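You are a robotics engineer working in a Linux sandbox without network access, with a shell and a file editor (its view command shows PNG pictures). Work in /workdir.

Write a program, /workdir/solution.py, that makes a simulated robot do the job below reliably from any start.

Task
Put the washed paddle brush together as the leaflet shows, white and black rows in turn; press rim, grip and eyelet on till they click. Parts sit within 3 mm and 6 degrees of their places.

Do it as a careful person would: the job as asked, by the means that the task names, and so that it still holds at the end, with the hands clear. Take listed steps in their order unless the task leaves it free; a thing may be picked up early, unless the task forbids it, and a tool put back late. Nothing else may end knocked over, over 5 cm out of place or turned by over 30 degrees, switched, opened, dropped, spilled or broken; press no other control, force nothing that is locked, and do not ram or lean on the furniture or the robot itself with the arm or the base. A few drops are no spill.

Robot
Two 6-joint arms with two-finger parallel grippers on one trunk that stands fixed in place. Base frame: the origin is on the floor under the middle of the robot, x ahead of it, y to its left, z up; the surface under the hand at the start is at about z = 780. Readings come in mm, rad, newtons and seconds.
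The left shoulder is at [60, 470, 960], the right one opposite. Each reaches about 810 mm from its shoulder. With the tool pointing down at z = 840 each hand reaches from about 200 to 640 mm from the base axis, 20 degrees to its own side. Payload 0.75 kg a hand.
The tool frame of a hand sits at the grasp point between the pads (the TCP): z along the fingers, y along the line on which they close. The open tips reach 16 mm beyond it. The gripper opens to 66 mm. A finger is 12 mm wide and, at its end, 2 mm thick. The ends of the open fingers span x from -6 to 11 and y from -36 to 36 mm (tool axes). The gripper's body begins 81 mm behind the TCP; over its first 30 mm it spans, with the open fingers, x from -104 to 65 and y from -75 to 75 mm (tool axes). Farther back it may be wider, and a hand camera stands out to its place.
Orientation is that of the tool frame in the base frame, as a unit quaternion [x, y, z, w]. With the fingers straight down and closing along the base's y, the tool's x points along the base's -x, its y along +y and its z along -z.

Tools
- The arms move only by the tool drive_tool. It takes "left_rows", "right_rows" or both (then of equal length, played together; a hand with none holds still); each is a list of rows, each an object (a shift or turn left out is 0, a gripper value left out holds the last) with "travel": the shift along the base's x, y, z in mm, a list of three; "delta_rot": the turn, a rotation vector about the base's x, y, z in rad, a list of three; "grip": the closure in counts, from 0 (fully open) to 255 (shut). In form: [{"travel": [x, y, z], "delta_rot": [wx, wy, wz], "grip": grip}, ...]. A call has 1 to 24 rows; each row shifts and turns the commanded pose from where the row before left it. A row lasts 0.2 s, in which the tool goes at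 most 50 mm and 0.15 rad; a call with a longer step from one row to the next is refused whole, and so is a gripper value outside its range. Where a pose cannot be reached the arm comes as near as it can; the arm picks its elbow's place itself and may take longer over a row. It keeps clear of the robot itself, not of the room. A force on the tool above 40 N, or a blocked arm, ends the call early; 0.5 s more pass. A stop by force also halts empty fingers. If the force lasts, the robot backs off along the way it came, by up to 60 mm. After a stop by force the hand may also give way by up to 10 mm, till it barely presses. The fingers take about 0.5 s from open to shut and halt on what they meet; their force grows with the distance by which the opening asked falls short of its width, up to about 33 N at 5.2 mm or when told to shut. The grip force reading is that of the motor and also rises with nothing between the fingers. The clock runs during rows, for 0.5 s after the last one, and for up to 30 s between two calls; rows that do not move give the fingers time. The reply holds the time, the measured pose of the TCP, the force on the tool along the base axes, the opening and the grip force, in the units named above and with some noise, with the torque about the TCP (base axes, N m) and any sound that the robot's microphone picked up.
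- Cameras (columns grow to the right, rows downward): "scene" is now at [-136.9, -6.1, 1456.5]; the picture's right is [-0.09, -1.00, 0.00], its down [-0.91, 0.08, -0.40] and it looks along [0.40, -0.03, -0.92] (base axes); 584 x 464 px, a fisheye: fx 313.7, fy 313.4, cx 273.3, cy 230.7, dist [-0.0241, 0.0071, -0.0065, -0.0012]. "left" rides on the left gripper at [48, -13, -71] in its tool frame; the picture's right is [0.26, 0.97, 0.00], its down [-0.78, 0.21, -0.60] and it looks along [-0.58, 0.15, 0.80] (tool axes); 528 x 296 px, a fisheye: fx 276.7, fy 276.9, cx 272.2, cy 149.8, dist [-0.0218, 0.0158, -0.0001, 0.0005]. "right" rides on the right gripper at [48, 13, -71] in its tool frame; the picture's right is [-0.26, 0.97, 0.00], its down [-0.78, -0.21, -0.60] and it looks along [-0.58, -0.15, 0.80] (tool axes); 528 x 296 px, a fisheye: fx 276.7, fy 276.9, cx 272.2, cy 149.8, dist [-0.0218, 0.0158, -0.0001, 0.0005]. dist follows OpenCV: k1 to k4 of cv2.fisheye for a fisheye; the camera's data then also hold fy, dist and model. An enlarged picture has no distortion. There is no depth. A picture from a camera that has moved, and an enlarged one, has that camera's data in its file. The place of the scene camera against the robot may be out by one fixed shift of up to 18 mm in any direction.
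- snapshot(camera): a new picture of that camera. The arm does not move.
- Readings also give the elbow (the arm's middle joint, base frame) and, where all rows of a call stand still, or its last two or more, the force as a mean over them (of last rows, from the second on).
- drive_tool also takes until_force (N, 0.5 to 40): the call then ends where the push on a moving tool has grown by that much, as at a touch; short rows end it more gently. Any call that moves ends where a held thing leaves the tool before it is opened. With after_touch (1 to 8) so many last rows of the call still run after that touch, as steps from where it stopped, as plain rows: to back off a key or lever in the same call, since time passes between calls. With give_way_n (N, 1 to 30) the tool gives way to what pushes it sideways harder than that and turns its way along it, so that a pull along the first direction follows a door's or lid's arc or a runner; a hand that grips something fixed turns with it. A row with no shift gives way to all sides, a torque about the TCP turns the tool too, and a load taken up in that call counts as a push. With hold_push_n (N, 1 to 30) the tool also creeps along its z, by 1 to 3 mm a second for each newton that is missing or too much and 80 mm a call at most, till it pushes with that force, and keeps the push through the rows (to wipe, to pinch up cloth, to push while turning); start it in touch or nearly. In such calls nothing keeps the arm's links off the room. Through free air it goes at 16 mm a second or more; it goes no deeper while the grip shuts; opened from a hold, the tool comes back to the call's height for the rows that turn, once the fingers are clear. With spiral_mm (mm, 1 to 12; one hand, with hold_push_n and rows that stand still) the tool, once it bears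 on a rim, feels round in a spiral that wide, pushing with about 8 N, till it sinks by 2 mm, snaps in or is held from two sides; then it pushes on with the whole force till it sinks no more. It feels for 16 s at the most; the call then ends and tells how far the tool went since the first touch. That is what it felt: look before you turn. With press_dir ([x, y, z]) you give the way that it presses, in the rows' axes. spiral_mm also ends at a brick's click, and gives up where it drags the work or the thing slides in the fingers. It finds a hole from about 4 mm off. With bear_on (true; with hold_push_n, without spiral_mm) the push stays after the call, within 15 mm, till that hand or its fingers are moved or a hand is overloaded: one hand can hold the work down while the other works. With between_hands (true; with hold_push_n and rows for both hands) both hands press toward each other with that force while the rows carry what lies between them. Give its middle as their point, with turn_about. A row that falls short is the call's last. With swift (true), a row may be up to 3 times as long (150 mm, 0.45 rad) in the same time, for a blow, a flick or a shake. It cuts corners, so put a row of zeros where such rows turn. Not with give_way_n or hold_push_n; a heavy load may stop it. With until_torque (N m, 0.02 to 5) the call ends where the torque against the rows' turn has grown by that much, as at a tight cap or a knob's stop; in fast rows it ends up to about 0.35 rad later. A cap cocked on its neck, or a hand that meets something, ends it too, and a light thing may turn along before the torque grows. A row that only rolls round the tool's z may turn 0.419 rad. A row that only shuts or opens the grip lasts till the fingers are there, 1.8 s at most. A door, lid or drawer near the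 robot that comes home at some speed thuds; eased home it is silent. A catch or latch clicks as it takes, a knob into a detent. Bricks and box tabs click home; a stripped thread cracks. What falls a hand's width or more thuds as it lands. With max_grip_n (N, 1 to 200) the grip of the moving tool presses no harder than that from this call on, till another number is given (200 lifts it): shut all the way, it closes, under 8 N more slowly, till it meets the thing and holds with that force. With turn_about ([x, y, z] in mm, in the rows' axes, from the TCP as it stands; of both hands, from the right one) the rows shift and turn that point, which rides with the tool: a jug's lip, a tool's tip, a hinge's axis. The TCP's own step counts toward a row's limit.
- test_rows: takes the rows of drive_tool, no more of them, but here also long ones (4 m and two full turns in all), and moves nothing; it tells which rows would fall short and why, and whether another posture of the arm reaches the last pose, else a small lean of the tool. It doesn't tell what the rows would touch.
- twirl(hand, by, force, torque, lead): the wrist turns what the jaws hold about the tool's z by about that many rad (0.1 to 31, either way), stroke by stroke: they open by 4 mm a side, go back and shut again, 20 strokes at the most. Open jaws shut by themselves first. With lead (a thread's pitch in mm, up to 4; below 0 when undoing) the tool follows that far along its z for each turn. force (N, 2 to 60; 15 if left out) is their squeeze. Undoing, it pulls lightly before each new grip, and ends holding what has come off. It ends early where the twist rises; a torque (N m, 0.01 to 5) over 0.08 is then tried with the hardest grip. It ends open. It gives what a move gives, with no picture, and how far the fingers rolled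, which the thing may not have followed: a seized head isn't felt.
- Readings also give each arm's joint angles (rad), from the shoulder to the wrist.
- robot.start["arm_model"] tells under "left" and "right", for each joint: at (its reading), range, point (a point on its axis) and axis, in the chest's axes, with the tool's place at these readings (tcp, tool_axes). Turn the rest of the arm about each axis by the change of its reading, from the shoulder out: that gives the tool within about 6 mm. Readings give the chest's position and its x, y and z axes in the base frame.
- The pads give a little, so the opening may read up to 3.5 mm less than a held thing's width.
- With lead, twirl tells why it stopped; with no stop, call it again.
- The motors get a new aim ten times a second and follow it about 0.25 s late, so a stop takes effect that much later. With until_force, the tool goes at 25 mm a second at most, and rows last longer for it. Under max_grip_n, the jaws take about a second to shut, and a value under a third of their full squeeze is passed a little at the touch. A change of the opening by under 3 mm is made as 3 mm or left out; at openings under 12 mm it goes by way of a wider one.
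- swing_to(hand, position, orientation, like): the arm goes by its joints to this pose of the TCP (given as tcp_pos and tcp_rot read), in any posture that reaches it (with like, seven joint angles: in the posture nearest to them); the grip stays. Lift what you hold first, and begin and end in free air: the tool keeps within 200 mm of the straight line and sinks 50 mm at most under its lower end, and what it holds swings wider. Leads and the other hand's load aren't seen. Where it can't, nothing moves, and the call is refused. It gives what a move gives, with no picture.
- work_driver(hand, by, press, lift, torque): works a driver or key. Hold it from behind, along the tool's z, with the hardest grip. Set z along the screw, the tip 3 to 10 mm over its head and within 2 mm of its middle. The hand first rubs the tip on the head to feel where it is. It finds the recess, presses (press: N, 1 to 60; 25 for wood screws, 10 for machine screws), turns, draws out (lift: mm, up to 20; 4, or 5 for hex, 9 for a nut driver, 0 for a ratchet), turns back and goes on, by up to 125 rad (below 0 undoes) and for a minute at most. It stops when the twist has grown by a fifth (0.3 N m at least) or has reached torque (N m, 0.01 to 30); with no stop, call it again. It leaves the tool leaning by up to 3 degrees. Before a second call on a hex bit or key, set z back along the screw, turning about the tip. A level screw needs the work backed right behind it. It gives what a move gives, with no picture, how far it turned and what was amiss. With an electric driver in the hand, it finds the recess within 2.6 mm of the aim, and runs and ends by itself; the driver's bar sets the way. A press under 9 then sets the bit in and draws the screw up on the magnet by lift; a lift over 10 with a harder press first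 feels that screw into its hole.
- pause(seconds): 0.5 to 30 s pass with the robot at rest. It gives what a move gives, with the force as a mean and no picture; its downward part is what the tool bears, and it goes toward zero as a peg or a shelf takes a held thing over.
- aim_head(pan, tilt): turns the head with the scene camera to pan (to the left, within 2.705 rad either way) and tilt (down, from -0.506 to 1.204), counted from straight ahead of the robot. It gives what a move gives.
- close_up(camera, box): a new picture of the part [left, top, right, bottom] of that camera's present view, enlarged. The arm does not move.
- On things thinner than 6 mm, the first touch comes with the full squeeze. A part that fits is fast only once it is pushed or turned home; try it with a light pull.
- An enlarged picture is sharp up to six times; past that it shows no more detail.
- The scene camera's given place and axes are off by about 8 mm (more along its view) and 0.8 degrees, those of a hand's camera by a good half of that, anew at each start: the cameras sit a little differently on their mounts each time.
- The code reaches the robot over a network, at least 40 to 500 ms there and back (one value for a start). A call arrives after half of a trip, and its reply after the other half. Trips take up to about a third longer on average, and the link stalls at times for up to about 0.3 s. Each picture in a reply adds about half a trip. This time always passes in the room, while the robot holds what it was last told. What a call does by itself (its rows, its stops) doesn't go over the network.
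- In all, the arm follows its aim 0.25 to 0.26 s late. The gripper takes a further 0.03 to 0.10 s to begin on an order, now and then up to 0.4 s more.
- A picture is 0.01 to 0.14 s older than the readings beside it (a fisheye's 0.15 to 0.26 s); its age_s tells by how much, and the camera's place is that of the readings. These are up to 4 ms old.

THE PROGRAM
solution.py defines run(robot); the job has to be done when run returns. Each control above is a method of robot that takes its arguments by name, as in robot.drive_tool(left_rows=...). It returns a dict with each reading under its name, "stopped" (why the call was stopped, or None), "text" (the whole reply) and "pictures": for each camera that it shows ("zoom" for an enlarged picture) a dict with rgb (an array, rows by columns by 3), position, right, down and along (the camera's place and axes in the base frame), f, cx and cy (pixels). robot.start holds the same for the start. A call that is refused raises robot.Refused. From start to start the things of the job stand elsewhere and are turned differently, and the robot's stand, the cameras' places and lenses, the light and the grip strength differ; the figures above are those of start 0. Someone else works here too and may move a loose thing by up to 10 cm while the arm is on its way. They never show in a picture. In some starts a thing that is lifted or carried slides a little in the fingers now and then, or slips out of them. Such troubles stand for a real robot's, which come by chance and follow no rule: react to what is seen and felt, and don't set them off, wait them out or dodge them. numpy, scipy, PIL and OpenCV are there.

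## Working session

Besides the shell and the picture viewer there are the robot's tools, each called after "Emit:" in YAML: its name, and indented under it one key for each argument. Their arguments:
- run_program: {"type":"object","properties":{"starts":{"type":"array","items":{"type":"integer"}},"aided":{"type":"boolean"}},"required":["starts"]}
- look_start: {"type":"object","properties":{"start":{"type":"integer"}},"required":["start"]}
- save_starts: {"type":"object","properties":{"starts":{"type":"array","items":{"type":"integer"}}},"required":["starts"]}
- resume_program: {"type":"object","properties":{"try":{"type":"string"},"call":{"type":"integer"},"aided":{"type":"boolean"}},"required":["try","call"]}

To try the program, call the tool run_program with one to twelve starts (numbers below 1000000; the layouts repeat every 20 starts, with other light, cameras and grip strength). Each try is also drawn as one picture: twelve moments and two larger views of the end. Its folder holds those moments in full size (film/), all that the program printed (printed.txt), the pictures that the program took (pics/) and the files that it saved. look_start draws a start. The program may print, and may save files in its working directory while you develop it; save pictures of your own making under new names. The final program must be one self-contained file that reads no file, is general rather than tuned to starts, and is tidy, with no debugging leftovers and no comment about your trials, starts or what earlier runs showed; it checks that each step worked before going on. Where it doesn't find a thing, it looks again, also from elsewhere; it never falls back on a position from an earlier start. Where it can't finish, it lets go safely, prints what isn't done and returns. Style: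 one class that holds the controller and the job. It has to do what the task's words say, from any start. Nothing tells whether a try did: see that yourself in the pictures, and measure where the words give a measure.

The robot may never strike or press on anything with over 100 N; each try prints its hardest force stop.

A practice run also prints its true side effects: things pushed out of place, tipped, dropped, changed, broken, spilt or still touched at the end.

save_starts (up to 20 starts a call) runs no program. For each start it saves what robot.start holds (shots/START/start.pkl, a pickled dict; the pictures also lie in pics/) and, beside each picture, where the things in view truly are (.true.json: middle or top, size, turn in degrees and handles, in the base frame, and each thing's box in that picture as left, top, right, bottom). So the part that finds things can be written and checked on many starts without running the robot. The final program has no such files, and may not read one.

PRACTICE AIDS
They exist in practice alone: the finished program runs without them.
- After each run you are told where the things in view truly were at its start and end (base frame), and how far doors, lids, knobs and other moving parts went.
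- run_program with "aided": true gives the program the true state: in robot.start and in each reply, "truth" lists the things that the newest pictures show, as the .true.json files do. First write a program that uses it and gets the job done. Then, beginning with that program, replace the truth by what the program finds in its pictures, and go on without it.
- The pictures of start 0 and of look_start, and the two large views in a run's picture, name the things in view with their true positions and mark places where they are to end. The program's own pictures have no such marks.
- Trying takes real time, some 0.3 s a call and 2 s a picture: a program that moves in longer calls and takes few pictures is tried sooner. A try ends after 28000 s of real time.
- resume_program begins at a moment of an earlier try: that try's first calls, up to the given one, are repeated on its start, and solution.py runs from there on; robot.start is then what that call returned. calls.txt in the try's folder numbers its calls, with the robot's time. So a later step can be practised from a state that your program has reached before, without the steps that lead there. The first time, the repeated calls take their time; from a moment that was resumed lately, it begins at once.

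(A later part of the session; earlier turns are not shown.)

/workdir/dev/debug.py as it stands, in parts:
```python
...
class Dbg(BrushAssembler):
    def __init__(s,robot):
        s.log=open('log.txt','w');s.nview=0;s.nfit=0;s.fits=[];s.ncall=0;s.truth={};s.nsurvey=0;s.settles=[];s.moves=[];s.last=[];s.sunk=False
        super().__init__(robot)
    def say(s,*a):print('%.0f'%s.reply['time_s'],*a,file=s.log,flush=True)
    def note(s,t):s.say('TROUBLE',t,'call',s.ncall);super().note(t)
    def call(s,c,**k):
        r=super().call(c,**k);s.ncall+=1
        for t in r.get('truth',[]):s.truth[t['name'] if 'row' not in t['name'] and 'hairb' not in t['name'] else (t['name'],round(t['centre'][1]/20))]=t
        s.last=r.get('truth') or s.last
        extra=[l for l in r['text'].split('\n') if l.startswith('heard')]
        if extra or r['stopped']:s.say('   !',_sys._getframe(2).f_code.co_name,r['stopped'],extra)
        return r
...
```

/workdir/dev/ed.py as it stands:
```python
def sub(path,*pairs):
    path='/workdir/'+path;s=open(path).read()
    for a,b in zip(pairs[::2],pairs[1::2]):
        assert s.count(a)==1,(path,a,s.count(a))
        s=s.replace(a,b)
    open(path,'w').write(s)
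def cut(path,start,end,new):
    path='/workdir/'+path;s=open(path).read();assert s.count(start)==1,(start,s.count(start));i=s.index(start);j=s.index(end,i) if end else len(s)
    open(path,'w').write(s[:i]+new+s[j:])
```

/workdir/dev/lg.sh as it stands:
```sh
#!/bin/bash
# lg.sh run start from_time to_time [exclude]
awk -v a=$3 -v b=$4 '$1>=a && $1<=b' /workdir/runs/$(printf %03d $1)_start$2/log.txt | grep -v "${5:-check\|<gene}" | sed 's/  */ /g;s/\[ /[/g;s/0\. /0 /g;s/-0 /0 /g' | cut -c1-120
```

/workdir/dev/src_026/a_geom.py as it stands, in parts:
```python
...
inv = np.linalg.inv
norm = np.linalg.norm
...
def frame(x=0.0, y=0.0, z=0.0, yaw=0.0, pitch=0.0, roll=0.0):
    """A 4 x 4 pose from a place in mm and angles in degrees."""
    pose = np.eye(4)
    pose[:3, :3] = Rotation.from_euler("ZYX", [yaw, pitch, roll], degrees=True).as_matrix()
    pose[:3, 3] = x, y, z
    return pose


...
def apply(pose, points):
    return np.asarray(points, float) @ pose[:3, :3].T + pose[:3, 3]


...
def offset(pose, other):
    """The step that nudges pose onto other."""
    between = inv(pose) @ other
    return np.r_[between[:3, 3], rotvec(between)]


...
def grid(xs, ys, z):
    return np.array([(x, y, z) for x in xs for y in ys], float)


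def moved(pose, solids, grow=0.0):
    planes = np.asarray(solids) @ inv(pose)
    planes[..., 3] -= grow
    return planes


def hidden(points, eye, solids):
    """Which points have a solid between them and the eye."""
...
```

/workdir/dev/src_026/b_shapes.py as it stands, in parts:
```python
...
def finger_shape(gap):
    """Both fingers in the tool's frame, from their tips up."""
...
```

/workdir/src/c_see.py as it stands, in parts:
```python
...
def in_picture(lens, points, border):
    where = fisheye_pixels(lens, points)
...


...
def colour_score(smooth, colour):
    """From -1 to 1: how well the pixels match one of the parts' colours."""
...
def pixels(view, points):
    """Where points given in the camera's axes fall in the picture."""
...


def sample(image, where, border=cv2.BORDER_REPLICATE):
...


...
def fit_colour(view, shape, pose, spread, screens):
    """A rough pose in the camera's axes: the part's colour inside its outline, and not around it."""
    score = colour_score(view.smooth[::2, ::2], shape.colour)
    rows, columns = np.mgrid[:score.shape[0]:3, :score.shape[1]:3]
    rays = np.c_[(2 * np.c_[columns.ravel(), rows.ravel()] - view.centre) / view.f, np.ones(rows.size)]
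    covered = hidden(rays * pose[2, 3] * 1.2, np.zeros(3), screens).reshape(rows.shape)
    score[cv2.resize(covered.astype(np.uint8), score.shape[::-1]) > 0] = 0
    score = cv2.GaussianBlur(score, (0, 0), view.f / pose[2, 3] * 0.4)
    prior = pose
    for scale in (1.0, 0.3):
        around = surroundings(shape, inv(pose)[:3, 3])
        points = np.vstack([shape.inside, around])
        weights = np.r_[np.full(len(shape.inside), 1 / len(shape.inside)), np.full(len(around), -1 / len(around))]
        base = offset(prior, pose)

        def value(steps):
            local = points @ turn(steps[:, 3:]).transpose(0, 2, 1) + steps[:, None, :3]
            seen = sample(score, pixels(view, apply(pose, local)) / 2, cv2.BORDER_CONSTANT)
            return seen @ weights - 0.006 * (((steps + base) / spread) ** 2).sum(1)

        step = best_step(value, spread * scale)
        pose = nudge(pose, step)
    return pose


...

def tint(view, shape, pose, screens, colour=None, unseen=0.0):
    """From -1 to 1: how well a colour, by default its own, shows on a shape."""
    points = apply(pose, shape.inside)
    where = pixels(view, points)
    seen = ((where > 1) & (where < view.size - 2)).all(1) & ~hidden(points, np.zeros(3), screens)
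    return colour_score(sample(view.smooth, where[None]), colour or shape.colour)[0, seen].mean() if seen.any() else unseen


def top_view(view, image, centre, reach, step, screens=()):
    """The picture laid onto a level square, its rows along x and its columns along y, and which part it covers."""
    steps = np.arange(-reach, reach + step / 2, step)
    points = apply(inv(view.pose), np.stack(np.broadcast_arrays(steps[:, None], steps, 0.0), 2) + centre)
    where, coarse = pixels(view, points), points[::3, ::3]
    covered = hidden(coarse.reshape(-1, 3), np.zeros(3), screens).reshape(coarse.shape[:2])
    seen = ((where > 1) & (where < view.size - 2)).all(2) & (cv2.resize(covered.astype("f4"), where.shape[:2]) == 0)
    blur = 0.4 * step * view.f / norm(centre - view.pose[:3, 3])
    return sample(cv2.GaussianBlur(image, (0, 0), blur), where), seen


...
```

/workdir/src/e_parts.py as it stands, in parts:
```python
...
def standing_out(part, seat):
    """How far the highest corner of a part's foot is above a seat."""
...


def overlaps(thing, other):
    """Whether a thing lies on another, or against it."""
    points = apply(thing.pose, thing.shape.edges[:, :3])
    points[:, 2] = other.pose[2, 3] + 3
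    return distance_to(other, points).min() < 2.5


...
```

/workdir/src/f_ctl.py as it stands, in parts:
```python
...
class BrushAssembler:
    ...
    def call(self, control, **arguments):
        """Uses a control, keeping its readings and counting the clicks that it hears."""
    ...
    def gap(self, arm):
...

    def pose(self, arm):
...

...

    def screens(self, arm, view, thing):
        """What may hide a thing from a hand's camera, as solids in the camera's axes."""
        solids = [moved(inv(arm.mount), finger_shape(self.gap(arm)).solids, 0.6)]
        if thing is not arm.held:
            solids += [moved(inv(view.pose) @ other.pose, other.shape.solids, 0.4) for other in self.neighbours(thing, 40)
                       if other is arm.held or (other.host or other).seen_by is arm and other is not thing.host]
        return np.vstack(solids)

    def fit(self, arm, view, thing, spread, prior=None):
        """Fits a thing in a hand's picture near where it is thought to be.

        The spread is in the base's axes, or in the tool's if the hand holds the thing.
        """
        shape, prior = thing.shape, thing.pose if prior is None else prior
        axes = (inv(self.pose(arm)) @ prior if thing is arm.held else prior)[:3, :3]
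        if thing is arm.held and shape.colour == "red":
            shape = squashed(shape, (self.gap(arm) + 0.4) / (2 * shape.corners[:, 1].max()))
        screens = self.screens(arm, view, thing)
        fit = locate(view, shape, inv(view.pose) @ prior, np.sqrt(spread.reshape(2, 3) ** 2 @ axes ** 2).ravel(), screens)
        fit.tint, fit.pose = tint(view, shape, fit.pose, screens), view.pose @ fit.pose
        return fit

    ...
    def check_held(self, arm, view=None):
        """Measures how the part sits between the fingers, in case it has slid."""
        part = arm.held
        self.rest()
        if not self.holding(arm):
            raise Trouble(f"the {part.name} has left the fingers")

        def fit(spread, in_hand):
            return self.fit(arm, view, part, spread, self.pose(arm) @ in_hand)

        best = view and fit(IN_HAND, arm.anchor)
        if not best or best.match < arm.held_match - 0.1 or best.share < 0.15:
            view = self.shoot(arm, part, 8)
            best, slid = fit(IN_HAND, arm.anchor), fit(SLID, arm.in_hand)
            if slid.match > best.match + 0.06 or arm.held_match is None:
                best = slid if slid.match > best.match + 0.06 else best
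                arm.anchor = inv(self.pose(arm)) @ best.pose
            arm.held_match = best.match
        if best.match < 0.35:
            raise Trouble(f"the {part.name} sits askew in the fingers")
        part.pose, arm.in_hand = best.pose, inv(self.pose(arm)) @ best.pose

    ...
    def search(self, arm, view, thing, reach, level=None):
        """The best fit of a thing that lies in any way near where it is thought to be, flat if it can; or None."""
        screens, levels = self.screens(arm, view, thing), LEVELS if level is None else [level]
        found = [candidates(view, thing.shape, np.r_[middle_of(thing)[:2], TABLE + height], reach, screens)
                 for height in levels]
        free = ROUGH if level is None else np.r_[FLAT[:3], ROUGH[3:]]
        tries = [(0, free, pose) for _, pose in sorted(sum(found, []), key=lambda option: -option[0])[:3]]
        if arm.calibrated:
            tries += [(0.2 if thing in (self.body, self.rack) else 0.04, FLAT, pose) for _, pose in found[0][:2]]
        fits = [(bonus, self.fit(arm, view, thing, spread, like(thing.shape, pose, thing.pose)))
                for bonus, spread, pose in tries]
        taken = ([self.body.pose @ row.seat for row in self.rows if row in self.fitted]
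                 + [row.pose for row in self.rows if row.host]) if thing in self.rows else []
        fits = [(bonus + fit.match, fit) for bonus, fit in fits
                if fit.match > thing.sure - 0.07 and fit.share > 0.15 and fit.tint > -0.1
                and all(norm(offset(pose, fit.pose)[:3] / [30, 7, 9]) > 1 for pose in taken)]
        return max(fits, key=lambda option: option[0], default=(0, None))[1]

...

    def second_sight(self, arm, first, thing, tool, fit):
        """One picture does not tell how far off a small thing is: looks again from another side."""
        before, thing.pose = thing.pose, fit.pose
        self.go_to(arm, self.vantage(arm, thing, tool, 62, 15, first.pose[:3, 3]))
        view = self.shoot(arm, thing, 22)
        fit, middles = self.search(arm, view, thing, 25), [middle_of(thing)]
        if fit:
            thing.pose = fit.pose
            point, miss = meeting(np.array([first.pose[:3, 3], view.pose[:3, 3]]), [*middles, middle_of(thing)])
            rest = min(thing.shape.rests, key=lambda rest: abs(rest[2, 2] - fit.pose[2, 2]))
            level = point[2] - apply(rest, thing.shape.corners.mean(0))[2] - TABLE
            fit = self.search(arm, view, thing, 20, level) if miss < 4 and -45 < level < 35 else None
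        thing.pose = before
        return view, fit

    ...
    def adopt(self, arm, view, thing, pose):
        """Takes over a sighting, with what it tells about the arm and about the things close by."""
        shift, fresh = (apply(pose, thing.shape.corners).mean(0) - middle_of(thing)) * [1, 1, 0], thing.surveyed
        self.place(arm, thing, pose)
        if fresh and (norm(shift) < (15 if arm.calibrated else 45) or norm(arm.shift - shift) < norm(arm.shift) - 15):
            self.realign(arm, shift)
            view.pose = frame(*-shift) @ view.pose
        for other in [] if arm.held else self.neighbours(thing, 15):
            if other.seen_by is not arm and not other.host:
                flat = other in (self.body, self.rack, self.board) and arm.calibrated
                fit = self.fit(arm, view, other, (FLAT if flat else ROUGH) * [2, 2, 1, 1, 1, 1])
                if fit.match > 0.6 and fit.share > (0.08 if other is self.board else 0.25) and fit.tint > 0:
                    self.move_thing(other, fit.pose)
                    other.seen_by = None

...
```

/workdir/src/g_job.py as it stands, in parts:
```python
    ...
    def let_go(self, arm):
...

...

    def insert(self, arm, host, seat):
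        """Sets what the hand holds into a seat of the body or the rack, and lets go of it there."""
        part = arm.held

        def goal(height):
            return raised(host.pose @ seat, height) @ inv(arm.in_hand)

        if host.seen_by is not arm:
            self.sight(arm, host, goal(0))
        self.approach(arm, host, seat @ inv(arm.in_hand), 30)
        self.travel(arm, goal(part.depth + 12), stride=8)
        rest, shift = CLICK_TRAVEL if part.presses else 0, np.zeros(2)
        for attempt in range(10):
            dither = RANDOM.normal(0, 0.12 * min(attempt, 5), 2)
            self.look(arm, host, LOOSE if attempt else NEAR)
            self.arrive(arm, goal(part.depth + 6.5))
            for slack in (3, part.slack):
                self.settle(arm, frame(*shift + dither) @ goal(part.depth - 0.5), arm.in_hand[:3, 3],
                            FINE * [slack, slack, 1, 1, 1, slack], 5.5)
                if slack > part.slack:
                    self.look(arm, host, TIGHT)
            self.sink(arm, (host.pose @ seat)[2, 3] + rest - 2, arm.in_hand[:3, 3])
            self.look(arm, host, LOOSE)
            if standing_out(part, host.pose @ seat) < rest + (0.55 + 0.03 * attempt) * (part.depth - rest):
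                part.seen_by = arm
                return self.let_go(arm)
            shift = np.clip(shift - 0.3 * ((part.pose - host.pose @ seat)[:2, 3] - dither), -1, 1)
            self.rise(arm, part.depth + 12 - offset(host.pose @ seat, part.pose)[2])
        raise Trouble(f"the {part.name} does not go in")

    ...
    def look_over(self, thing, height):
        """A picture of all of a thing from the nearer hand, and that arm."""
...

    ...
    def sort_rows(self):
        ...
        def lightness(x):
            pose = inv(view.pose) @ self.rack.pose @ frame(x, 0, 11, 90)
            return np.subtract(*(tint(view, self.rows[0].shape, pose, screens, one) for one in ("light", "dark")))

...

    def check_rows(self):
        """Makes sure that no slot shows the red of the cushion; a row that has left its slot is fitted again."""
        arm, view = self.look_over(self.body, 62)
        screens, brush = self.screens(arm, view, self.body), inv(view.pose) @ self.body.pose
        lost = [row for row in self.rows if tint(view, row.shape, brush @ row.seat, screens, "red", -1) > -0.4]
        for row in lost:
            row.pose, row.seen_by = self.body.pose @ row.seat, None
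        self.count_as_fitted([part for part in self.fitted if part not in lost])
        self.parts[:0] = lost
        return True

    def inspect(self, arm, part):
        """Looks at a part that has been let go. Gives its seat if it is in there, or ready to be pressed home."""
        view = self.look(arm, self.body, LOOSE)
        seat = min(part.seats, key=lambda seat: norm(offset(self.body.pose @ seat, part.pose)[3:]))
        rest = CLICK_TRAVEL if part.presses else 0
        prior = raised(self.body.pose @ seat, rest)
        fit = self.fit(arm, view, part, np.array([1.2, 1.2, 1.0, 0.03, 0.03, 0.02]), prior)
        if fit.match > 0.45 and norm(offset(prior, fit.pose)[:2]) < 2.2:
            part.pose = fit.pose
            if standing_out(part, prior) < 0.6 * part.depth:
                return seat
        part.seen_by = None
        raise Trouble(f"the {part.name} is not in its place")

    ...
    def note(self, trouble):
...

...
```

```bash
cd /workdir; cat > /tmp/e.py <<'EOF'
import sys;sys.path.insert(0,'dev')
from ed import *
cut('src/c_see.py','def tint(','def top_view(','''def tint(view, pose, points, colour, screens, unseen=0.0):
    """From -1 to 1: how well a colour shows at the points of a frame that is given in the camera's axes."""
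    points = apply(pose, points)
    where = pixels(view, points)
    seen = ((where > 1) & (where < view.size - 2)).all(1) & ~hidden(points, np.zeros(3), screens)
    return colour_score(sample(view.smooth, where[None]), colour)[0, seen].mean() if seen.any() else unseen


''')
sub('src/c_see.py','''    score[cv2.resize(covered.astype(np.uint8), score.shape[::-1]) > 0] = 0
    score = cv2.GaussianBlur(score, (0, 0), view.f / pose[2, 3] * 0.4)''','''    score[cv2.resize(covered.astype(np.uint8), score.shape[::-1]) > 0] = 0
    score = cv2.GaussianBlur(score, (0, 0), view.f / distance * 0.4)''',
'''    covered = hidden(rays * pose[2, 3] * 1.2,''','''    distance = max(pose[2, 3], 50)
    covered = hidden(rays * distance * 1.2,''')
sub('src/e_parts.py','''def overlaps(thing, other):''','''def clearance(part, seat):
    """How far the lowest corner of a part's foot is above a seat."""
    return apply(inv(seat) @ part.pose, part.shape.corners[::2] * [0.9, 0.9, 1])[:, 2].min()


def overlaps(thing, other):''')
sub('src/f_ctl.py','''        solids = [moved(inv(arm.mount), finger_shape(self.gap(arm)).solids, 0.6)]
        if thing is not arm.held:''','''        solids = [moved(inv(arm.mount), finger_shape(self.gap(arm)).solids, 0.6)]
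        if thing and thing is not arm.held:''','''    def screens(self, arm, view, thing):
        """What may hide a thing from a hand's camera, as solids in the camera's axes."""''','''    def screens(self, arm, view, thing=None):
        """The fingers, and what else may hide a thing from their camera, as solids in the camera's axes."""''',
'''tint(view, shape, fit.pose, screens), view.pose @ fit.pose''','''tint(view, fit.pose, shape.inside, shape.colour, screens), view.pose @ fit.pose''',
'''            if slid.match > best.match + 0.06 or arm.held_match is None:
                best = slid if slid.match > best.match + 0.06 else best
                arm.anchor = inv(self.pose(arm)) @ best.pose
''','''            has_slid = slid.match > best.match + 0.08 + 0.03 * norm(offset(best.pose, slid.pose)[:3])
            if has_slid or arm.held_match is None:
                best = slid if has_slid else best
                arm.anchor = inv(self.pose(arm)) @ best.pose
''','''                 + [row.pose for row in self.rows if row.host]) if thing in self.rows else []''',
'''                 + [part.pose for part in self.parts if part.host or part.name == "grip"]) if thing in self.rows else []''',
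'''/ [30, 7, 9]) > 1''','''/ [35, 9, 12]) > 1''',
'''            if other.seen_by is not arm and not other.host:
''','''            edges = apply(inv(view.pose) @ other.pose, other.shape.edges[:, :3])
            if other.seen_by is not arm and not other.host and in_picture(arm.lens, edges, 0).any():
''')
sub('src/g_job.py','''            return np.subtract(*(tint(view, self.rows[0].shape, pose, screens, one) for one in ("light", "dark")))''',
'''            return np.subtract(*(tint(view, pose, self.rows[0].shape.inside, one, screens) for one in ("light", "dark")))''',
'''                return self.let_go(arm)
            shift =''','''                return self.let_go(arm)
            self.feel_depth(arm, clearance(part, host.pose @ seat) - part.depth)
            shift =''',
'''    def insert(self, arm, host, seat):''','''    def feel_depth(self, arm, early):
        """A part that lands early hangs that much lower in the fingers, along the camera's line of sight."""
        if 1 < early < 7:
            sight = arm.in_hand[:3, 3] - arm.mount[:3, 3]
            shift = frame(*sight * min(early, 3) / -(self.pose(arm)[2, :3] @ sight))
            arm.anchor, arm.in_hand = shift @ arm.in_hand, shift @ arm.in_hand

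    def insert(self, arm, host, seat):''',
'''            if standing_out(part, prior) < 0.6 * part.depth:
''','''            if standing_out(part, prior) < 0.6 * part.depth and not (part in self.rows and self.gapes(arm, view, seat)):
''')
cut('src/g_job.py','    def check_rows(self):','        for row in lost:','''    def gapes(self, arm, view, seat):
        """Whether a row's slot shows the red of the cushion."""
        slot = inv(view.pose) @ self.body.pose @ seat
        return tint(view, slot, grid(range(-20, 21), (0,), 6.2), "red", self.screens(arm, view), -1) > -0.6

    def check_rows(self):
        """Makes sure that all slots are filled; a row that has left its slot is fitted again."""
        arm, view = self.look_over(self.body, 62)
        lost = [row for row in self.rows if self.gapes(arm, view, row.seat)]
''')
sub('dev/debug.py','''        r=super().call(c,**k);s.ncall+=1
''','''        if s.ncall>1500 or s.ntrouble>6:raise SystemError('cut off')
        r=super().call(c,**k);s.ncall+=1
''','''s.log=open('log.txt','w');''','''s.log=open('log.txt','w');s.ntrouble=0;''','''    def note(s,t):s.say(''','''    def note(s,t):s.ntrouble+=1;s.say(''',
'''    def second_sight(s''','''    def feel_depth(s,arm,e):s.say(' early %.1f'%e);super().feel_depth(arm,e)
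    def second_sight(s''')
EOF
python3 /tmp/e.py; grep -n "tint(" src/*.py | cut -c1-140; ./build.sh dev/debug.py; python3 -c "import solution"; grep -h contact runs/02[467]_*/log.txt | awk '{for(i=1;i<=NF;i++)if($i=="out")print int($(i+1)+.5)}' | sort -n | uniq -c | tr '\n' ' '
```

```text
src/c_see.py:213:def tint(view, pose, points, colour, screens, unseen=0.0):
src/f_ctl.py:297:        fit.tint, fit.pose = tint(view, fit.pose, shape.inside, shape.colour, screens), view.pose @ fit.pose
src/g_job.py:298:            return np.subtract(*(tint(view, pose, self.rows[0].shape.inside, one, screens) for one in ("light", "dark")))
src/g_job.py:315:        return tint(view, slot, grid(range(-20, 21), (0,), 6.2), "red", self.screens(arm, view), -1) > -0.6
      2 -8       1 -2       1 -1      37 0      81 1      35 2      16 3       2 4      12 5      34 6      36 7       9 8       5 9       1 10 
```

Emit:
run_program:
  starts: [30,26,39,28,34,38]
  aided: true

```text
start 30: the program ran to its end; ended at 1464 s after 909 calls; force stops 0; side effects: pb rim is still touched; picture: runs/028_start30/film.png
truly, at the start (base frame, mm): paddle brush body middle [503.0, 37.0, 785.0], turned -86.0 degrees; pin row middle [413.0, 316.0, 803.0], turned -93.0 degrees; bristle row middle [408.0, 208.0, 802.0], turned -93.0 degrees; pin row middle [412.0, 289.0, 803.0], turned -93.0 degrees; bristle row middle [407.0, 181.0, 802.0], turned -93.0 degrees; pin row middle [411.0, 262.0, 803.0], turned -93.0 degrees; bristle row middle [406.0, 154.0, 802.0], turned -93.0 degrees; pin row middle [409.0, 235.0, 803.0], turned -93.0 degrees; slotted cushion middle [561.0, -76.0, 790.0], turned -28.0 degrees; brush rim middle [468.0, -235.0, 793.0], turned -90.0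 degrees; handle grip middle [378.0, -280.0, 794.0], turned -86.0 degrees; hanging eyelet middle [579.0, -414.0, 765.0], turned -24.0 degrees; brush parts board middle [480.0, -235.0, 787.0], turned -90.0 degrees; drying rack middle [409.0, 235.0, 788.0], turned -93.0 degrees; brush leaflet middle [766.0, -79.0, 913.0], turned -93.0 degrees
truly, at the end (base frame, mm): paddle brush body middle [506.0, 58.0, 941.0], turned 166.0 degrees; pin row middle [485.0, 64.0, 955.0], turned 167.0 degrees; bristle row middle [473.0, 67.0, 954.0], turned 166.0 degrees; pin row middle [460.0, 70.0, 955.0], turned -14.0 degrees; bristle row middle [448.0, 73.0, 954.0], turned -14.0 degrees; pin row middle [435.0, 77.0, 955.0], turned 166.0 degrees; bristle row middle [422.0, 80.0, 954.0], turned -14.0 degrees; pin row middle [410.0, 83.0, 956.0], turned -14.0 degrees; slotted cushion middle [447.0, 73.0, 945.0], turned -14.0 degrees; brush rim middle [447.0, 73.0, 948.0], turned -14.0 degrees; handle grip middle [376.0, -280.0, 794.0], turned -86.0 degrees; hanging eyelet middle [579.0, -414.0, 765.0], turned -24.0 degrees; drying rack middle [409.0, 235.0, 788.0], turned -93.0 degrees; tail comb middle [345.0, -620.0, 759.0], turned -82.0 degrees; brush parts board middle [478.0, -235.0, 787.0], turned -90.0 degrees; brush leaflet middle [766.0, -79.0, 913.0], turned -93.0 degrees
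truly, parts that move: sideboard top drawer slides from 0 (shut) to 400 (open) mm: 0 at the start, 0 to 0 on the way, 0 at the end; sideboard right door turns from 0 (shut) to 88 (open) degrees: 0 at the start, 0 to 0 on the way, 0 at the end
266 s: a move was stopped: stopped in row 4 (left hand): the held thing left the tool; the commanded pose is now the measured one
307 s: the body is not where it was
1002 s: a move was stopped: stopped in row 24 (right hand): the held thing left the tool; the commanded pose is now the measured one
1121 s: the rim is not in its place
1205 s: the body was not found
1312 s: the body was not found
1463 s: the body was not found
 in call
    if s.ncall>1500 or s.ntrouble>6:raise SystemError('cut off')
                                    ^^^^^^^^^^^^^^^^^^^^^^^^^^^^
SystemError: cut off

start 26: the program ran to its end; ended at 1169 s after 898 calls; force stops 0; side effects: none; picture: runs/028_start26/film.png
truly, at the start (base frame, mm): paddle brush body middle [510.0, 55.0, 785.0], turned -90.0 degrees; pin row middle [378.0, 377.0, 803.0], turned -84.0 degrees; bristle row middle [389.0, 269.0, 802.0], turned -84.0 degrees; pin row middle [381.0, 350.0, 803.0], turned -84.0 degrees; bristle row middle [391.0, 242.0, 802.0], turned -84.0 degrees; pin row middle [383.0, 323.0, 803.0], turned -84.0 degrees; bristle row middle [394.0, 215.0, 802.0], turned -84.0 degrees; pin row middle [386.0, 296.0, 803.0], turned -84.0 degrees; slotted cushion middle [425.0, 104.0, 785.0], turned 103.0 degrees; brush rim middle [468.0, -188.0, 793.0], turned -91.0 degrees; handle grip middle [581.0, -73.0, 786.0], turned 18.0 degrees; hanging eyelet middle [583.0, 91.0, 788.0], turned -122.0 degrees; brush parts board middle [480.0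, -188.0, 787.0], turned -91.0 degrees; drying rack middle [386.0, 296.0, 788.0], turned -84.0 degrees; brush leaflet middle [762.0, 4.0, 913.0], turned -97.0 degrees
truly, at the end (base frame, mm): paddle brush body middle [351.0, 38.0, 785.0], turned -78.0 degrees; pin row middle [355.0, 17.0, 799.0], turned 102.0 degrees; bristle row middle [358.0, 4.0, 798.0], turned -78.0 degrees; pin row middle [361.0, -9.0, 799.0], turned -78.0 degrees; bristle row middle [363.0, -22.0, 798.0], turned -78.0 degrees; pin row middle [366.0, -34.0, 799.0], turned 102.0 degrees; bristle row middle [369.0, -47.0, 798.0], turned -78.0 degrees; pin row middle [372.0, -60.0, 799.0], turned 102.0 degrees; slotted cushion middle [364.0, -22.0, 789.0], turned 102.0 degrees; brush rim middle [364.0, -22.0, 792.0], turned -78.0 degrees; handle grip middle [342.0, 83.0, 793.0], turned 102.0 degrees; hanging eyelet middle [332.0, 135.0, 789.0], turned -137.0 degrees; drying rack middle [387.0, 295.0, 788.0], turned -84.0 degrees; tail comb middle [345.0, -570.0, 759.0], turned -82.0 degrees; brush parts board middle [480.0, -188.0, 787.0], turned -91.0 degrees; sideboard top drawer middle [492.0, 452.0, 640.0], slid to 0.0 (shut 0.0, open 400.0)
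truly, parts that move: sideboard top drawer slides from 0 (shut) to 400 (open) mm: 0 at the start, 0 to 0 on the way, 0 at the end; sideboard right door turns from 0 (shut) to 88 (open) degrees: 0 at the start, 0 to 0 on the way, 0 at the end
181 s: the body is not where it was
done 3.0

start 39: the program ran to its end; ended at 804 s after 526 calls; force stops 0; side effects: none; picture: runs/028_start39/film.png
truly, at the start (base frame, mm): paddle brush body middle [590.0, -27.0, 785.0], turned -108.0 degrees; pin row middle [423.0, 263.0, 803.0], turned -87.0 degrees; bristle row middle [428.0, 155.0, 802.0], turned -87.0 degrees; pin row middle [424.0, 236.0, 803.0], turned -87.0 degrees; bristle row middle [430.0, 128.0, 802.0], turned -87.0 degrees; pin row middle [426.0, 209.0, 803.0], turned -87.0 degrees; bristle row middle [431.0, 101.0, 802.0], turned -87.0 degrees; pin row middle [427.0, 182.0, 803.0], turned -87.0 degrees; slotted cushion middle [602.0, -291.0, 793.0], turned -86.0 degrees; brush rim middle [512.0, -297.0, 793.0], turned -86.0 degrees; handle grip middle [558.0, -128.0, 793.0], turned -9.0 degrees; drying rack middle [427.0, 182.0, 788.0], turned -87.0 degrees; brush parts board middle [524.0, -296.0, 787.0], turned -86.0 degrees
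truly, at the end (base frame, mm): paddle brush body middle [477.0, 427.0, 785.0], turned 47.0 degrees; pin row middle [491.0, 443.0, 799.0], turned -133.0 degrees; bristle row middle [499.0, 452.0, 798.0], turned -133.0 degrees; pin row middle [508.0, 462.0, 799.0], turned -133.0 degrees; bristle row middle [430.0, 128.0, 802.0], turned -87.0 degrees; pin row middle [526.0, 481.0, 799.0], turned -133.0 degrees; bristle row middle [431.0, 101.0, 802.0], turned -87.0 degrees; pin row middle [544.0, 500.0, 799.0], turned -133.0 degrees; slotted cushion middle [518.0, 471.0, 789.0], turned 47.0 degrees; brush rim middle [511.0, -297.0, 793.0], turned -86.0 degrees; handle grip middle [432.0, -135.0, 786.0], turned -14.0 degrees; hanging eyelet middle [502.0, -36.0, 788.0], turned -86.0 degrees; sideboard top drawer middle [542.0, 352.0, 640.0], slid to 0.0 (shut 0.0, open 400.0); hairbrush middle [713.0, 386.0, 796.0], turned 9.0 degrees; drying rack middle [427.0, 182.0, 788.0], turned -87.0 degrees; hair clump middle [785.0, 398.0, 816.0]
truly, parts that move: sideboard top drawer slides from 0 (shut) to 400 (open) mm: 0 at the start, 0 to 0 on the way, 0 at the end; sideboard right door turns from 0 (shut) to 88 (open) degrees: 0 at the start, 0 to 0 on the way, 0 at the end
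784 s: the row 2 is not in its place
^^^^^^^^^^^^^^^^^^^^^
  File "solution.py", line 1950, in persist
    raise trouble or Trouble("it cannot be reached")
<run_path>.Trouble: it cannot be reached

start 28: the program ran to its end; ended at 1465 s after 1074 calls; force stops 0; side effects: none; picture: runs/028_start28/film.png
truly, at the start (base frame, mm): paddle brush body middle [439.0, -63.0, 785.0], turned -89.0 degrees; pin row middle [373.0, 268.0, 803.0], turned -102.0 degrees; bristle row middle [350.0, 162.0, 802.0], turned -102.0 degrees; pin row middle [367.0, 242.0, 803.0], turned -102.0 degrees; bristle row middle [345.0, 136.0, 802.0], turned -102.0 degrees; pin row middle [361.0, 215.0, 803.0], turned -102.0 degrees; bristle row middle [339.0, 110.0, 802.0], turned -102.0 degrees; pin row middle [356.0, 189.0, 803.0], turned -102.0 degrees; slotted cushion middle [366.0, -112.0, 789.0], turned -48.0 degrees; brush rim middle [418.0, -285.0, 793.0], turned -90.0 degrees; handle grip middle [546.0, -49.0, 786.0], turned 177.0 degrees; hanging eyelet middle [578.0, -91.0, 788.0], turned -17.0 degrees; brush parts board middle [430.0, -285.0, 787.0], turned -90.0 degrees; drying rack middle [356.0, 189.0, 788.0], turned -102.0 degrees; brush leaflet middle [706.0, -66.0, 913.0], turned -88.0 degrees
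truly, at the end (base frame, mm): paddle brush body middle [415.0, 436.0, 785.0], turned 29.0 degrees; pin row middle [434.0, 446.0, 799.0], turned -150.0 degrees; bristle row middle [445.0, 452.0, 798.0], turned -151.0 degrees; pin row middle [457.0, 459.0, 799.0], turned -151.0 degrees; bristle row middle [468.0, 465.0, 798.0], turned -150.0 degrees; pin row middle [479.0, 471.0, 799.0], turned -151.0 degrees; bristle row middle [491.0, 478.0, 798.0], turned 29.0 degrees; pin row middle [502.0, 484.0, 799.0], turned -151.0 degrees; slotted cushion middle [468.0, 465.0, 789.0], turned -151.0 degrees; brush rim middle [468.0, 465.0, 792.0], turned -151.0 degrees; handle grip middle [374.0, 413.0, 793.0], turned -151.0 degrees; hanging eyelet middle [328.0, 387.0, 789.0], turned 103.0 degrees; brush parts board middle [430.0, -285.0, 787.0], turned -90.0 degrees; tail comb middle [295.0, -670.0, 759.0], turned -82.0 degrees; drying rack middle [356.0, 190.0, 788.0], turned -102.0 degrees; sideboard top drawer middle [442.0, 352.0, 640.0], slid to 0.0 (shut 0.0, open 400.0)
truly, parts that move: sideboard top drawer slides from 0 (shut) to 400 (open) mm: 0 at the start, 0 to 0 on the way, 0 at the end; sideboard right door turns from 0 (shut) to 88 (open) degrees: 0 at the start, 0 to 0 on the way, 0 at the end
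done 2.7

start 34: the program ran to its end; ended at 1413 s after 1089 calls; force stops 0; side effects: none; picture: runs/028_start34/film.png
truly, at the start (base frame, mm): paddle brush body middle [453.0, -102.0, 785.0], turned -89.0 degrees; pin row middle [364.0, 211.0, 803.0], turned -95.0 degrees; bristle row middle [355.0, 103.0, 802.0], turned -95.0 degrees; pin row middle [362.0, 184.0, 803.0], turned -95.0 degrees; bristle row middle [353.0, 76.0, 802.0], turned -95.0 degrees; pin row middle [360.0, 157.0, 803.0], turned -95.0 degrees; bristle row middle [351.0, 49.0, 802.0], turned -95.0 degrees; pin row middle [357.0, 130.0, 803.0], turned -95.0 degrees; slotted cushion middle [449.0, -236.0, 793.0], turned -162.0 degrees; brush rim middle [417.0, -342.0, 793.0], turned -89.0 degrees; handle grip middle [516.0, -318.0, 794.0], turned -156.0 degrees; hanging eyelet middle [299.0, -131.0, 788.0], turned 34.0 degrees; drying rack middle [357.0, 130.0, 788.0], turned -95.0 degrees; brush parts board middle [429.0, -342.0, 787.0], turned -89.0 degrees; hairbrush middle [624.0, 190.0, 796.0], turned 1.0 degrees; brush leaflet middle [716.0, -122.0, 913.0], turned -99.0 degrees
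truly, at the end (base frame, mm): paddle brush body middle [437.0, -103.0, 785.0], turned 91.0 degrees; pin row middle [437.0, -81.0, 799.0], turned -89.0 degrees; bristle row middle [436.0, -69.0, 798.0], turned -89.0 degrees; pin row middle [436.0, -55.0, 799.0], turned -89.0 degrees; bristle row middle [436.0, -43.0, 798.0], turned -89.0 degrees; pin row middle [436.0, -30.0, 799.0], turned 91.0 degrees; bristle row middle [436.0, -16.0, 798.0], turned -89.0 degrees; pin row middle [436.0, -4.0, 799.0], turned -89.0 degrees; slotted cushion middle [436.0, -43.0, 789.0], turned -89.0 degrees; brush rim middle [436.0, -42.0, 792.0], turned 91.0 degrees; handle grip middle [438.0, -149.0, 793.0], turned 91.0 degrees; hanging eyelet middle [438.0, -202.0, 789.0], turned -56.0 degrees; brush parts board middle [429.0, -342.0, 787.0], turned -89.0 degrees; tail comb middle [295.0, -720.0, 759.0], turned -82.0 degrees; drying rack middle [356.0, 129.0, 788.0], turned -94.0 degrees; sideboard top drawer middle [442.0, 302.0, 640.0], slid to 0.0 (shut 0.0, open 400.0)
truly, parts that move: sideboard top drawer slides from 0 (shut) to 400 (open) mm: 0 at the start, 0 to 0 on the way, 0 at the end; sideboard right door turns from 0 (shut) to 88 (open) degrees: 0 at the start, 0 to 0 on the way, 0 at the end
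done 3.0

start 38: the program ran to its end; ended at 2037 s after 1501 calls; force stops 0; side effects: pb grip is still touched; picture: runs/028_start38/film.png
truly, at the start (base frame, mm): paddle brush body middle [527.0, -63.0, 785.0], turned -100.0 degrees; pin row middle [405.0, 215.0, 803.0], turned -95.0 degrees; bristle row middle [395.0, 107.0, 802.0], turned -95.0 degrees; pin row middle [402.0, 188.0, 803.0], turned -95.0 degrees; bristle row middle [393.0, 81.0, 802.0], turned -95.0 degrees; pin row middle [400.0, 161.0, 803.0], turned -95.0 degrees; bristle row middle [391.0, 54.0, 802.0], turned -95.0 degrees; pin row middle [398.0, 134.0, 803.0], turned -95.0 degrees; slotted cushion middle [546.0, -171.0, 791.0], turned 114.0 degrees; brush rim middle [468.0, -335.0, 793.0], turned -90.0 degrees; handle grip middle [321.0, -37.0, 786.0], turned -129.0 degrees; hanging eyelet middle [563.0, -348.0, 796.0], turned 140.0 degrees; drying rack middle [398.0, 134.0, 788.0], turned -95.0 degrees; hairbrush middle [674.0, 190.0, 796.0], turned 1.0 degrees; brush parts board middle [480.0, -335.0, 787.0], turned -90.0 degrees; sideboard top drawer middle [492.0, 303.0, 640.0], slid to 0.0 (shut 0.0, open 400.0)
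truly, at the end (base frame, mm): paddle brush body middle [472.0, 424.0, 785.0], turned 46.0 degrees; pin row middle [486.0, 440.0, 799.0], turned -134.0 degrees; bristle row middle [495.0, 449.0, 798.0], turned -134.0 degrees; pin row middle [504.0, 458.0, 799.0], turned -134.0 degrees; bristle row middle [513.0, 467.0, 798.0], turned -134.0 degrees; pin row middle [523.0, 477.0, 799.0], turned -134.0 degrees; bristle row middle [532.0, 486.0, 798.0], turned 46.0 degrees; pin row middle [541.0, 495.0, 799.0], turned -134.0 degrees; brush rim middle [514.0, 467.0, 792.0], turned 46.0 degrees; handle grip middle [439.0, 390.0, 802.0], turned 46.0 degrees; hanging eyelet middle [563.0, -348.0, 796.0], turned 140.0 degrees; sideboard top drawer middle [492.0, 303.0, 640.0], slid to 0.0 (shut 0.0, open 400.0); drying rack middle [397.0, 135.0, 788.0], turned -95.0 degrees; hairbrush middle [663.0, 336.0, 796.0], turned 9.0 degrees; hair clump middle [735.0, 348.0, 816.0]; brush parts board middle [480.0, -335.0, 787.0], turned -90.0 degrees
truly, parts that move: sideboard top drawer slides from 0 (shut) to 400 (open) mm: 0 at the start, 0 to 0 on the way, 0 at the end; sideboard right door turns from 0 (shut) to 88 (open) degrees: 0 at the start, 0 to 0 on the way, 0 at the end
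274 s: the body has moved
1626 s: the grip does not go in
1970 s: the grip does not go in
 in call
    if s.ncall>1500 or s.ntrouble>6:raise SystemError('cut off')
                                    ^^^^^^^^^^^^^^^^^^^^^^^^^^^^
SystemError: cut off
```

```bash
cd /workdir; grep -E "TROUBLE|SPOT|PICK|PUT|CHECK|INSERT|seat|contact|!|held|early|SURV" runs/028_start30/log.txt | sed 's/  */ /g' | cut -c1-125 | awk '$1<420 || $1>930'
```

```text
7 SURVEY ['board(468 -225 780 y0 t0)', 'rack(398 248 780 y89 t0)', 'body(494 -15 780 y-87 t0)', 'cushion(548 -65 780 y147 t0)
153 SPOT (348 56 780 y90 t0) 6s
177 PICK right cushion (545 -63 783 y153 t6) grasp 12 lean -25 stretch 612 call 86
211 held 48.1 [ 0.1 1.3 -0.4 4.9 -1. -2.9]
211 PUT cushion (380 -72 780 y165 t0)
227 SPOT (508 216 780 y-90 t0) 3s
238 PICK left body (493 -15 779 y-87 t0) grasp 17 lean 25 stretch 549 call 129
266 ! travel stopped in row 4 (left hand): the held thing left the tool; the commanded pose is now the measured one []
266 TROUBLE a move was stopped: stopped in row 4 (left hand): the held thing left the tool; the commanded pose is now the mea
267 SPOT (508 216 780 y-90 t0) 3s
275 PICK left body (490 -9 780 y-88 t0) grasp 17 lean 25 stretch 545 call 149
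307 TROUBLE the body is not where it was call 173
311 SPOT (380 56 780 y-150 t0) 2s
341 PICK right body (509 -26 779 y-83 t0) grasp 47 lean 25 stretch 568 call 186
382 held 57.4 [-0.4 -0.4 -0.2 -0.1 0.1 0.5]
382 PUT body (380 56 780 y-150 t0)
937 CHECK ['rim', 'grip', 'eyelet']
951 PICK right rim (456 -225 788 y91 t0) grasp 17 lean 25 stretch 435 call 626
995 held 57.4 [ 0.2 -0.1 0.4 -0.2 -0.2 -0. ]
995 INSERT rim (378 55 778 y-150 t0) stretch 545 call 653
1002 ! travel stopped in row 24 (right hand): the held thing left the tool; the commanded pose is now the measured one []
1002 TROUBLE a move was stopped: stopped in row 24 (right hand): the held thing left the tool; the commanded pose is now the 
1011 PICK right rim (403 -89 779 y-108 t0) grasp 7 lean 25 stretch 441 call 659
1044 held 57.4 [ 1.2 0. 0.4 -0.1 0.2 0.3]
1044 INSERT rim (378 55 778 y-150 t0) stretch 547 call 687
1090 contact [0.1 1.1 3.1 0.2 0.8 0.1] out 3.9 T(398 46 795 y29)
1095 seat rim [ 0.7 1.3 1. 0.4 0.3 -0.4] out 1.4 T(398 45 793 y29)
1116 ! press None ['heard: snap']
1121 seat rim [-2.7 1.3 1.1 0.4 0.3 -0.6] out 1.5 T(396 42 792 y30)
1121 TROUBLE the rim is not in its place call 753
1151 PICK left rim (382 51 787 y-151 t0) grasp 5 lean 5 stretch 548 call 763
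1171 held 57.0 [ 0.3 0.2 -0.3 0. -0.7 0. ]
1171 INSERT rim (380 53 780 y-152 t0) stretch 545 call 779
1205 TROUBLE the body was not found call 790
1216 PUT rim (382 51 787 y-151 t0)
1237 SURVEY ['body(383 49 780 y-149 t0)'] call 811
1266 PICK left rim (382 51 786 y-151 t1) grasp 15 lean 5 stretch 552 call 817
1287 held 57.0 [-0.2 -0.1 0.1 0.2 -0. -0.2]
1287 INSERT rim (382 50 780 y-151 t0) stretch 545 call 833
1312 TROUBLE the body was not found call 843
1324 PUT rim (382 51 786 y-151 t0)
1345 SURVEY ['body(390 52 780 y30 t0)'] call 863
1398 PICK left rim (378 58 787 y-151 t0) grasp 6 lean 15 stretch 540 call 875
1430 held 57.0 [-0.4 0.1 0.5 -0.3 -1.2 0.1]
1430 INSERT rim (380 54 779 y-150 t0) stretch 543 call 898
1463 TROUBLE the body was not found call 909
```

```bash
cd /workdir; dev/lg.sh 28 39 755 810 "settle" | cut -c1-125; echo; grep -E "TROUBLE|PICK|PUT|INSERT|seat|contact|!|held|early" runs/028_start38/log.txt | sed 's/  */ /g' | cut -c1-125 | awk '$1>1130' | head -42
```

```text
758 fit 181 fit row 2 0.68 0.60 1.0 [-0.1 0.7 0.3 -1.4 0.1 -0.3] z833.5 T(429 155 845 y-88)
758 fit 182 fit row 2 0.71 0.60 1.0 [-0.1 0.7 0.2 -1.8 -0.2 -0.4] z833.4 T(429 155 845 y-88)
758 held 32.8 [-0.1 0.8 -0.2 -1.3 0.1 -0.3]
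758 INSERT row 2 (501 475 780 y47 t0) stretch 455 call 497
763 fit 183 fit row 2 0.62 0.65 1.0 [0 -0.9 -0.1 -0.5 0 0 ] z815.3 T(500 452 826 y-133)
763 fit 184 refit body 0.76 0.49 1.0 [0 -0.3 -0.1 0 0.1 -0.1] z779.5 T(477 427 785 y47)
767 fit 185 fit row 2 0.72 0.64 1.0 [0 0.2 -0.1 1. -0.1 0 ] z803.6 T(501 452 814 y-133)
767 fit 186 refit body 0.72 0.48 1.0 [-0.1 -0.1 0 0 0 0 ] z779.6 T(477 427 785 y47)
773 fit 187 fit row 2 0.61 0.61 0.9 [0 0.6 0.3 -0.4 0 0.2] z799.0 T(491 443 799 y-133)
773 fit 188 refit body 0.71 0.48 0.9 [0.1 -0.2 0 0 0 0 ] z779.6 T(477 427 785 y47)
776 sunk insert [1.1 1.2 0.6 0 -0.5 0 ] 5.8
777 fit 189 fit row 2 0.60 0.60 0.9 [-0.1 0.3 0 0.5 0 -0.3] z787.6 T(491 443 799 y-133)
777 fit 190 refit body 0.68 0.48 0.8 [-0.1 0.5 0.1 0 0 0 ] z779.7 T(477 427 785 y47)
777 contact [0.5 1.4 0.4 0.5 -0.5 -0.3] out 0.6 T(491 443 799 y-133)
784 fit 191 refit body 0.77 0.50 0.9 [0 -0.1 0.1 0 -0.1 0 ] z779.8 T(477 427 785 y47)
784 fit 192 inspe row 2 0.68 0.51 1.0 [-0.2 0.9 0.3 -2. -0.2 0.3] z787.8 T(491 443 799 y-133)
784 seat row 2 [0.6 1.4 0.4 0.6 -0.5 -0.3] out 0.6 T(491 443 799 y-133)
784 TROUBLE the row 2 is not in its place call 518
794 fit 193 searc row 2 0.55 0.77 -0.4 [-31.1 -36.8 15.1 -73.8 71.1 -68.6] z802.1 T(491 443 799 y-133)
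794 fit 194 searc row 2 0.71 0.70 -0.7 [-25.8 -13.9 7. -4.9 3.6 -89.7] z794.3 T(491 443 799 y-133)
794 fit 195 searc row 2 0.64 0.60 1.0 [-0.8 -5. 11.2 -92.7 -0.3 0.8] z798.7 T(491 443 799 y-133)
794 fit 196 searc row 2 0.94 0.13 0.0 [-25.5 -15.9 -7.5 -0.8 0.1 -89.7] z779.7 T(491 443 799 y-133)
794 fit 197 searc row 2 0.22 0.53 -0.6 [-23. 12.8 -4.9 -73.1 -62.3 63.5] z782.5 T(491 443 799 y-133)
804 fit 198 searc row 2 0.83 0.64 0.7 [1. 7.7 4.2 91.1 0.5 -0.3] z790.8 T(491 443 799 y-133)
804 fit 199 searc row 2 0.74 0.68 0.8 [1.7 2.4 2.8 89.7 3.1 3.4] z796.2 T(491 443 799 y-133)
804 fit 200 searc row 2 0.83 0.63 0.6 [2. 5.6 3.8 91.1 -0.3 -1.5] z793.0 T(491 443 799 y-133)
804 fit 201 searc row 2 0.11 0.51 -1.0 [36.5 16.2 2.4 1.9 -92.7 -1.7] z782.5 T(491 443 799 y-133)
804 fit 202 searc row 2 0.12 0.52 -1.0 [41.2 16.4 -0.6 2.2 -54.8 -0.9] z782.4 T(491 443 799 y-133)
804 fit 203 searc row 2 0.56 0.33 0.0 [28.7 -3.2 -7.9 71.8 -71. -68.3] z783.0 T(491 443 799 y-133)
804 fit 204 searc row 2 0.23 0.23 0.0 [28.4 7. -7.8 72.9 -66.5 -66.9] z782.9 T(491 443 799 y-133)
804 fit 205 searc row 2 0.48 0.17 0.0 [-34.3 1.1 -8.3 -69.3 70 -68.4] z782.5 T(491 443 799 y-133)
804 fit 206 searc row 2 0.09 0.48 -1.0 [35.2 -3. -8. 72. -65.8 -67.2] z782.9 T(491 443 799 y-133)
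804 fit 207 searc row 2 0.22 0.24 -1.0 [28.5 7.3 -7.8 72.2 -65.4 -66.9] z782.9 T(491 443 799 y-133)
804 second (464 478 783 y47 t93)
804 SPOT None 4s
804 SPOT None 4s
804 SPOT None 4s
804 SPOT None 3s
804 SPOT None 4s
804 SPOT None 4s
804 SPOT None 4s
804 SPOT None 4s
804 SPOT None 4s
804 Traceback (most recent call last):

1186 contact [ 1.1 -0.3 1.6 -0.1 -0.7 -0.1] out 2.2 T(512 468 793 y46)
1192 seat rim [ 0.9 -0.2 1.3 0.4 -0.2 -0.1] out 1.6 T(512 468 793 y46)
1209 ! press None ['heard: snap']
1215 seat rim [ 0.5 0.3 0.3 0.3 -0.3 -0.1] out 0.8 T(512 468 792 y46)
1228 PICK left grip (317 -38 774 y53 t4) grasp 5 lean 5 stretch 542 call 789
1251 held 14.1 [-2.8 -0.2 5.3 -1.3 -0.6 0.3]
1251 INSERT grip (499 465 780 y46 t0) stretch 364 call 802
1305 contact [-0.6 0.4 5.1 -0.1 0.3 -0.5] out 5.2 T(438 390 797 y45)
1305 early 0.6
1343 contact [-1.2 0.5 5.3 -0. 0.2 0. ] out 5.4 T(438 390 797 y46)
1343 early 0.9
1366 contact [ 0.2 0.2 5.2 -0.2 0. -0.5] out 5.3 T(437 389 797 y45)
1366 early 0.9
1400 contact [ 0.6 1.4 4.7 -0.2 0. 0.4] out 4.7 T(438 389 797 y46)
1400 early 0.3
1419 contact [-1.4 -0.2 5.4 -0.3 0.5 0.1] out 5.6 T(438 391 797 y46)
1419 early 0.8
1460 contact [ 0.8 0.2 4.9 -0.4 -0. -0.4] out 5.0 T(437 389 797 y46)
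1460 early 0.6
1504 contact [-1.2 0.3 5.3 -0.2 -0.6 -0.1] out 5.7 T(439 390 797 y46)
1504 early 0.7
1548 contact [-1.2 0.3 5. -0.3 0.4 -0.2] out 5.2 T(439 390 797 y45)
1548 early 0.5
1599 contact [-0. 1.5 5. -0.1 0.3 0.3] out 5.2 T(439 389 797 y46)
1599 early 0.5
1624 contact [-1. 0.3 5.4 -0.2 -0.8 -0.4] out 5.8 T(438 390 797 y46)
1624 early 0.6
1626 TROUBLE the grip does not go in call 1133
1631 INSERT grip (499 464 780 y47 t0) stretch 365 call 1136
1661 contact [-0.8 1.2 5. 0. 0.1 0.1] out 5.1 T(439 389 797 y46)
1661 early 0.6
1696 contact [-0.7 1.3 5. -0.2 0.2 0. ] out 5.1 T(439 389 797 y46)
1696 early 0.5
1710 contact [-0.8 0.5 5.2 -0.3 -0.1 0.1] out 5.3 T(439 390 797 y46)
1710 early 0.8
1761 contact [-0. 0.6 4.9 -0.1 -0.1 -0.2] out 5.0 T(438 389 797 y46)
1761 early 0.5
1815 contact [ 0.8 0.8 4.9 -0.5 0. 0.1] out 5.0 T(438 389 797 y46)
1815 early 0.5
1836 contact [-1.3 0.7 5.2 -0.2 0.5 0.1] out 5.4 T(440 390 797 y46)
1836 early 0.6
1854 contact [ 0.3 -1.2 4.9 -0.4 0.1 -0.2] out 5.0 T(438 390 797 y46)
```

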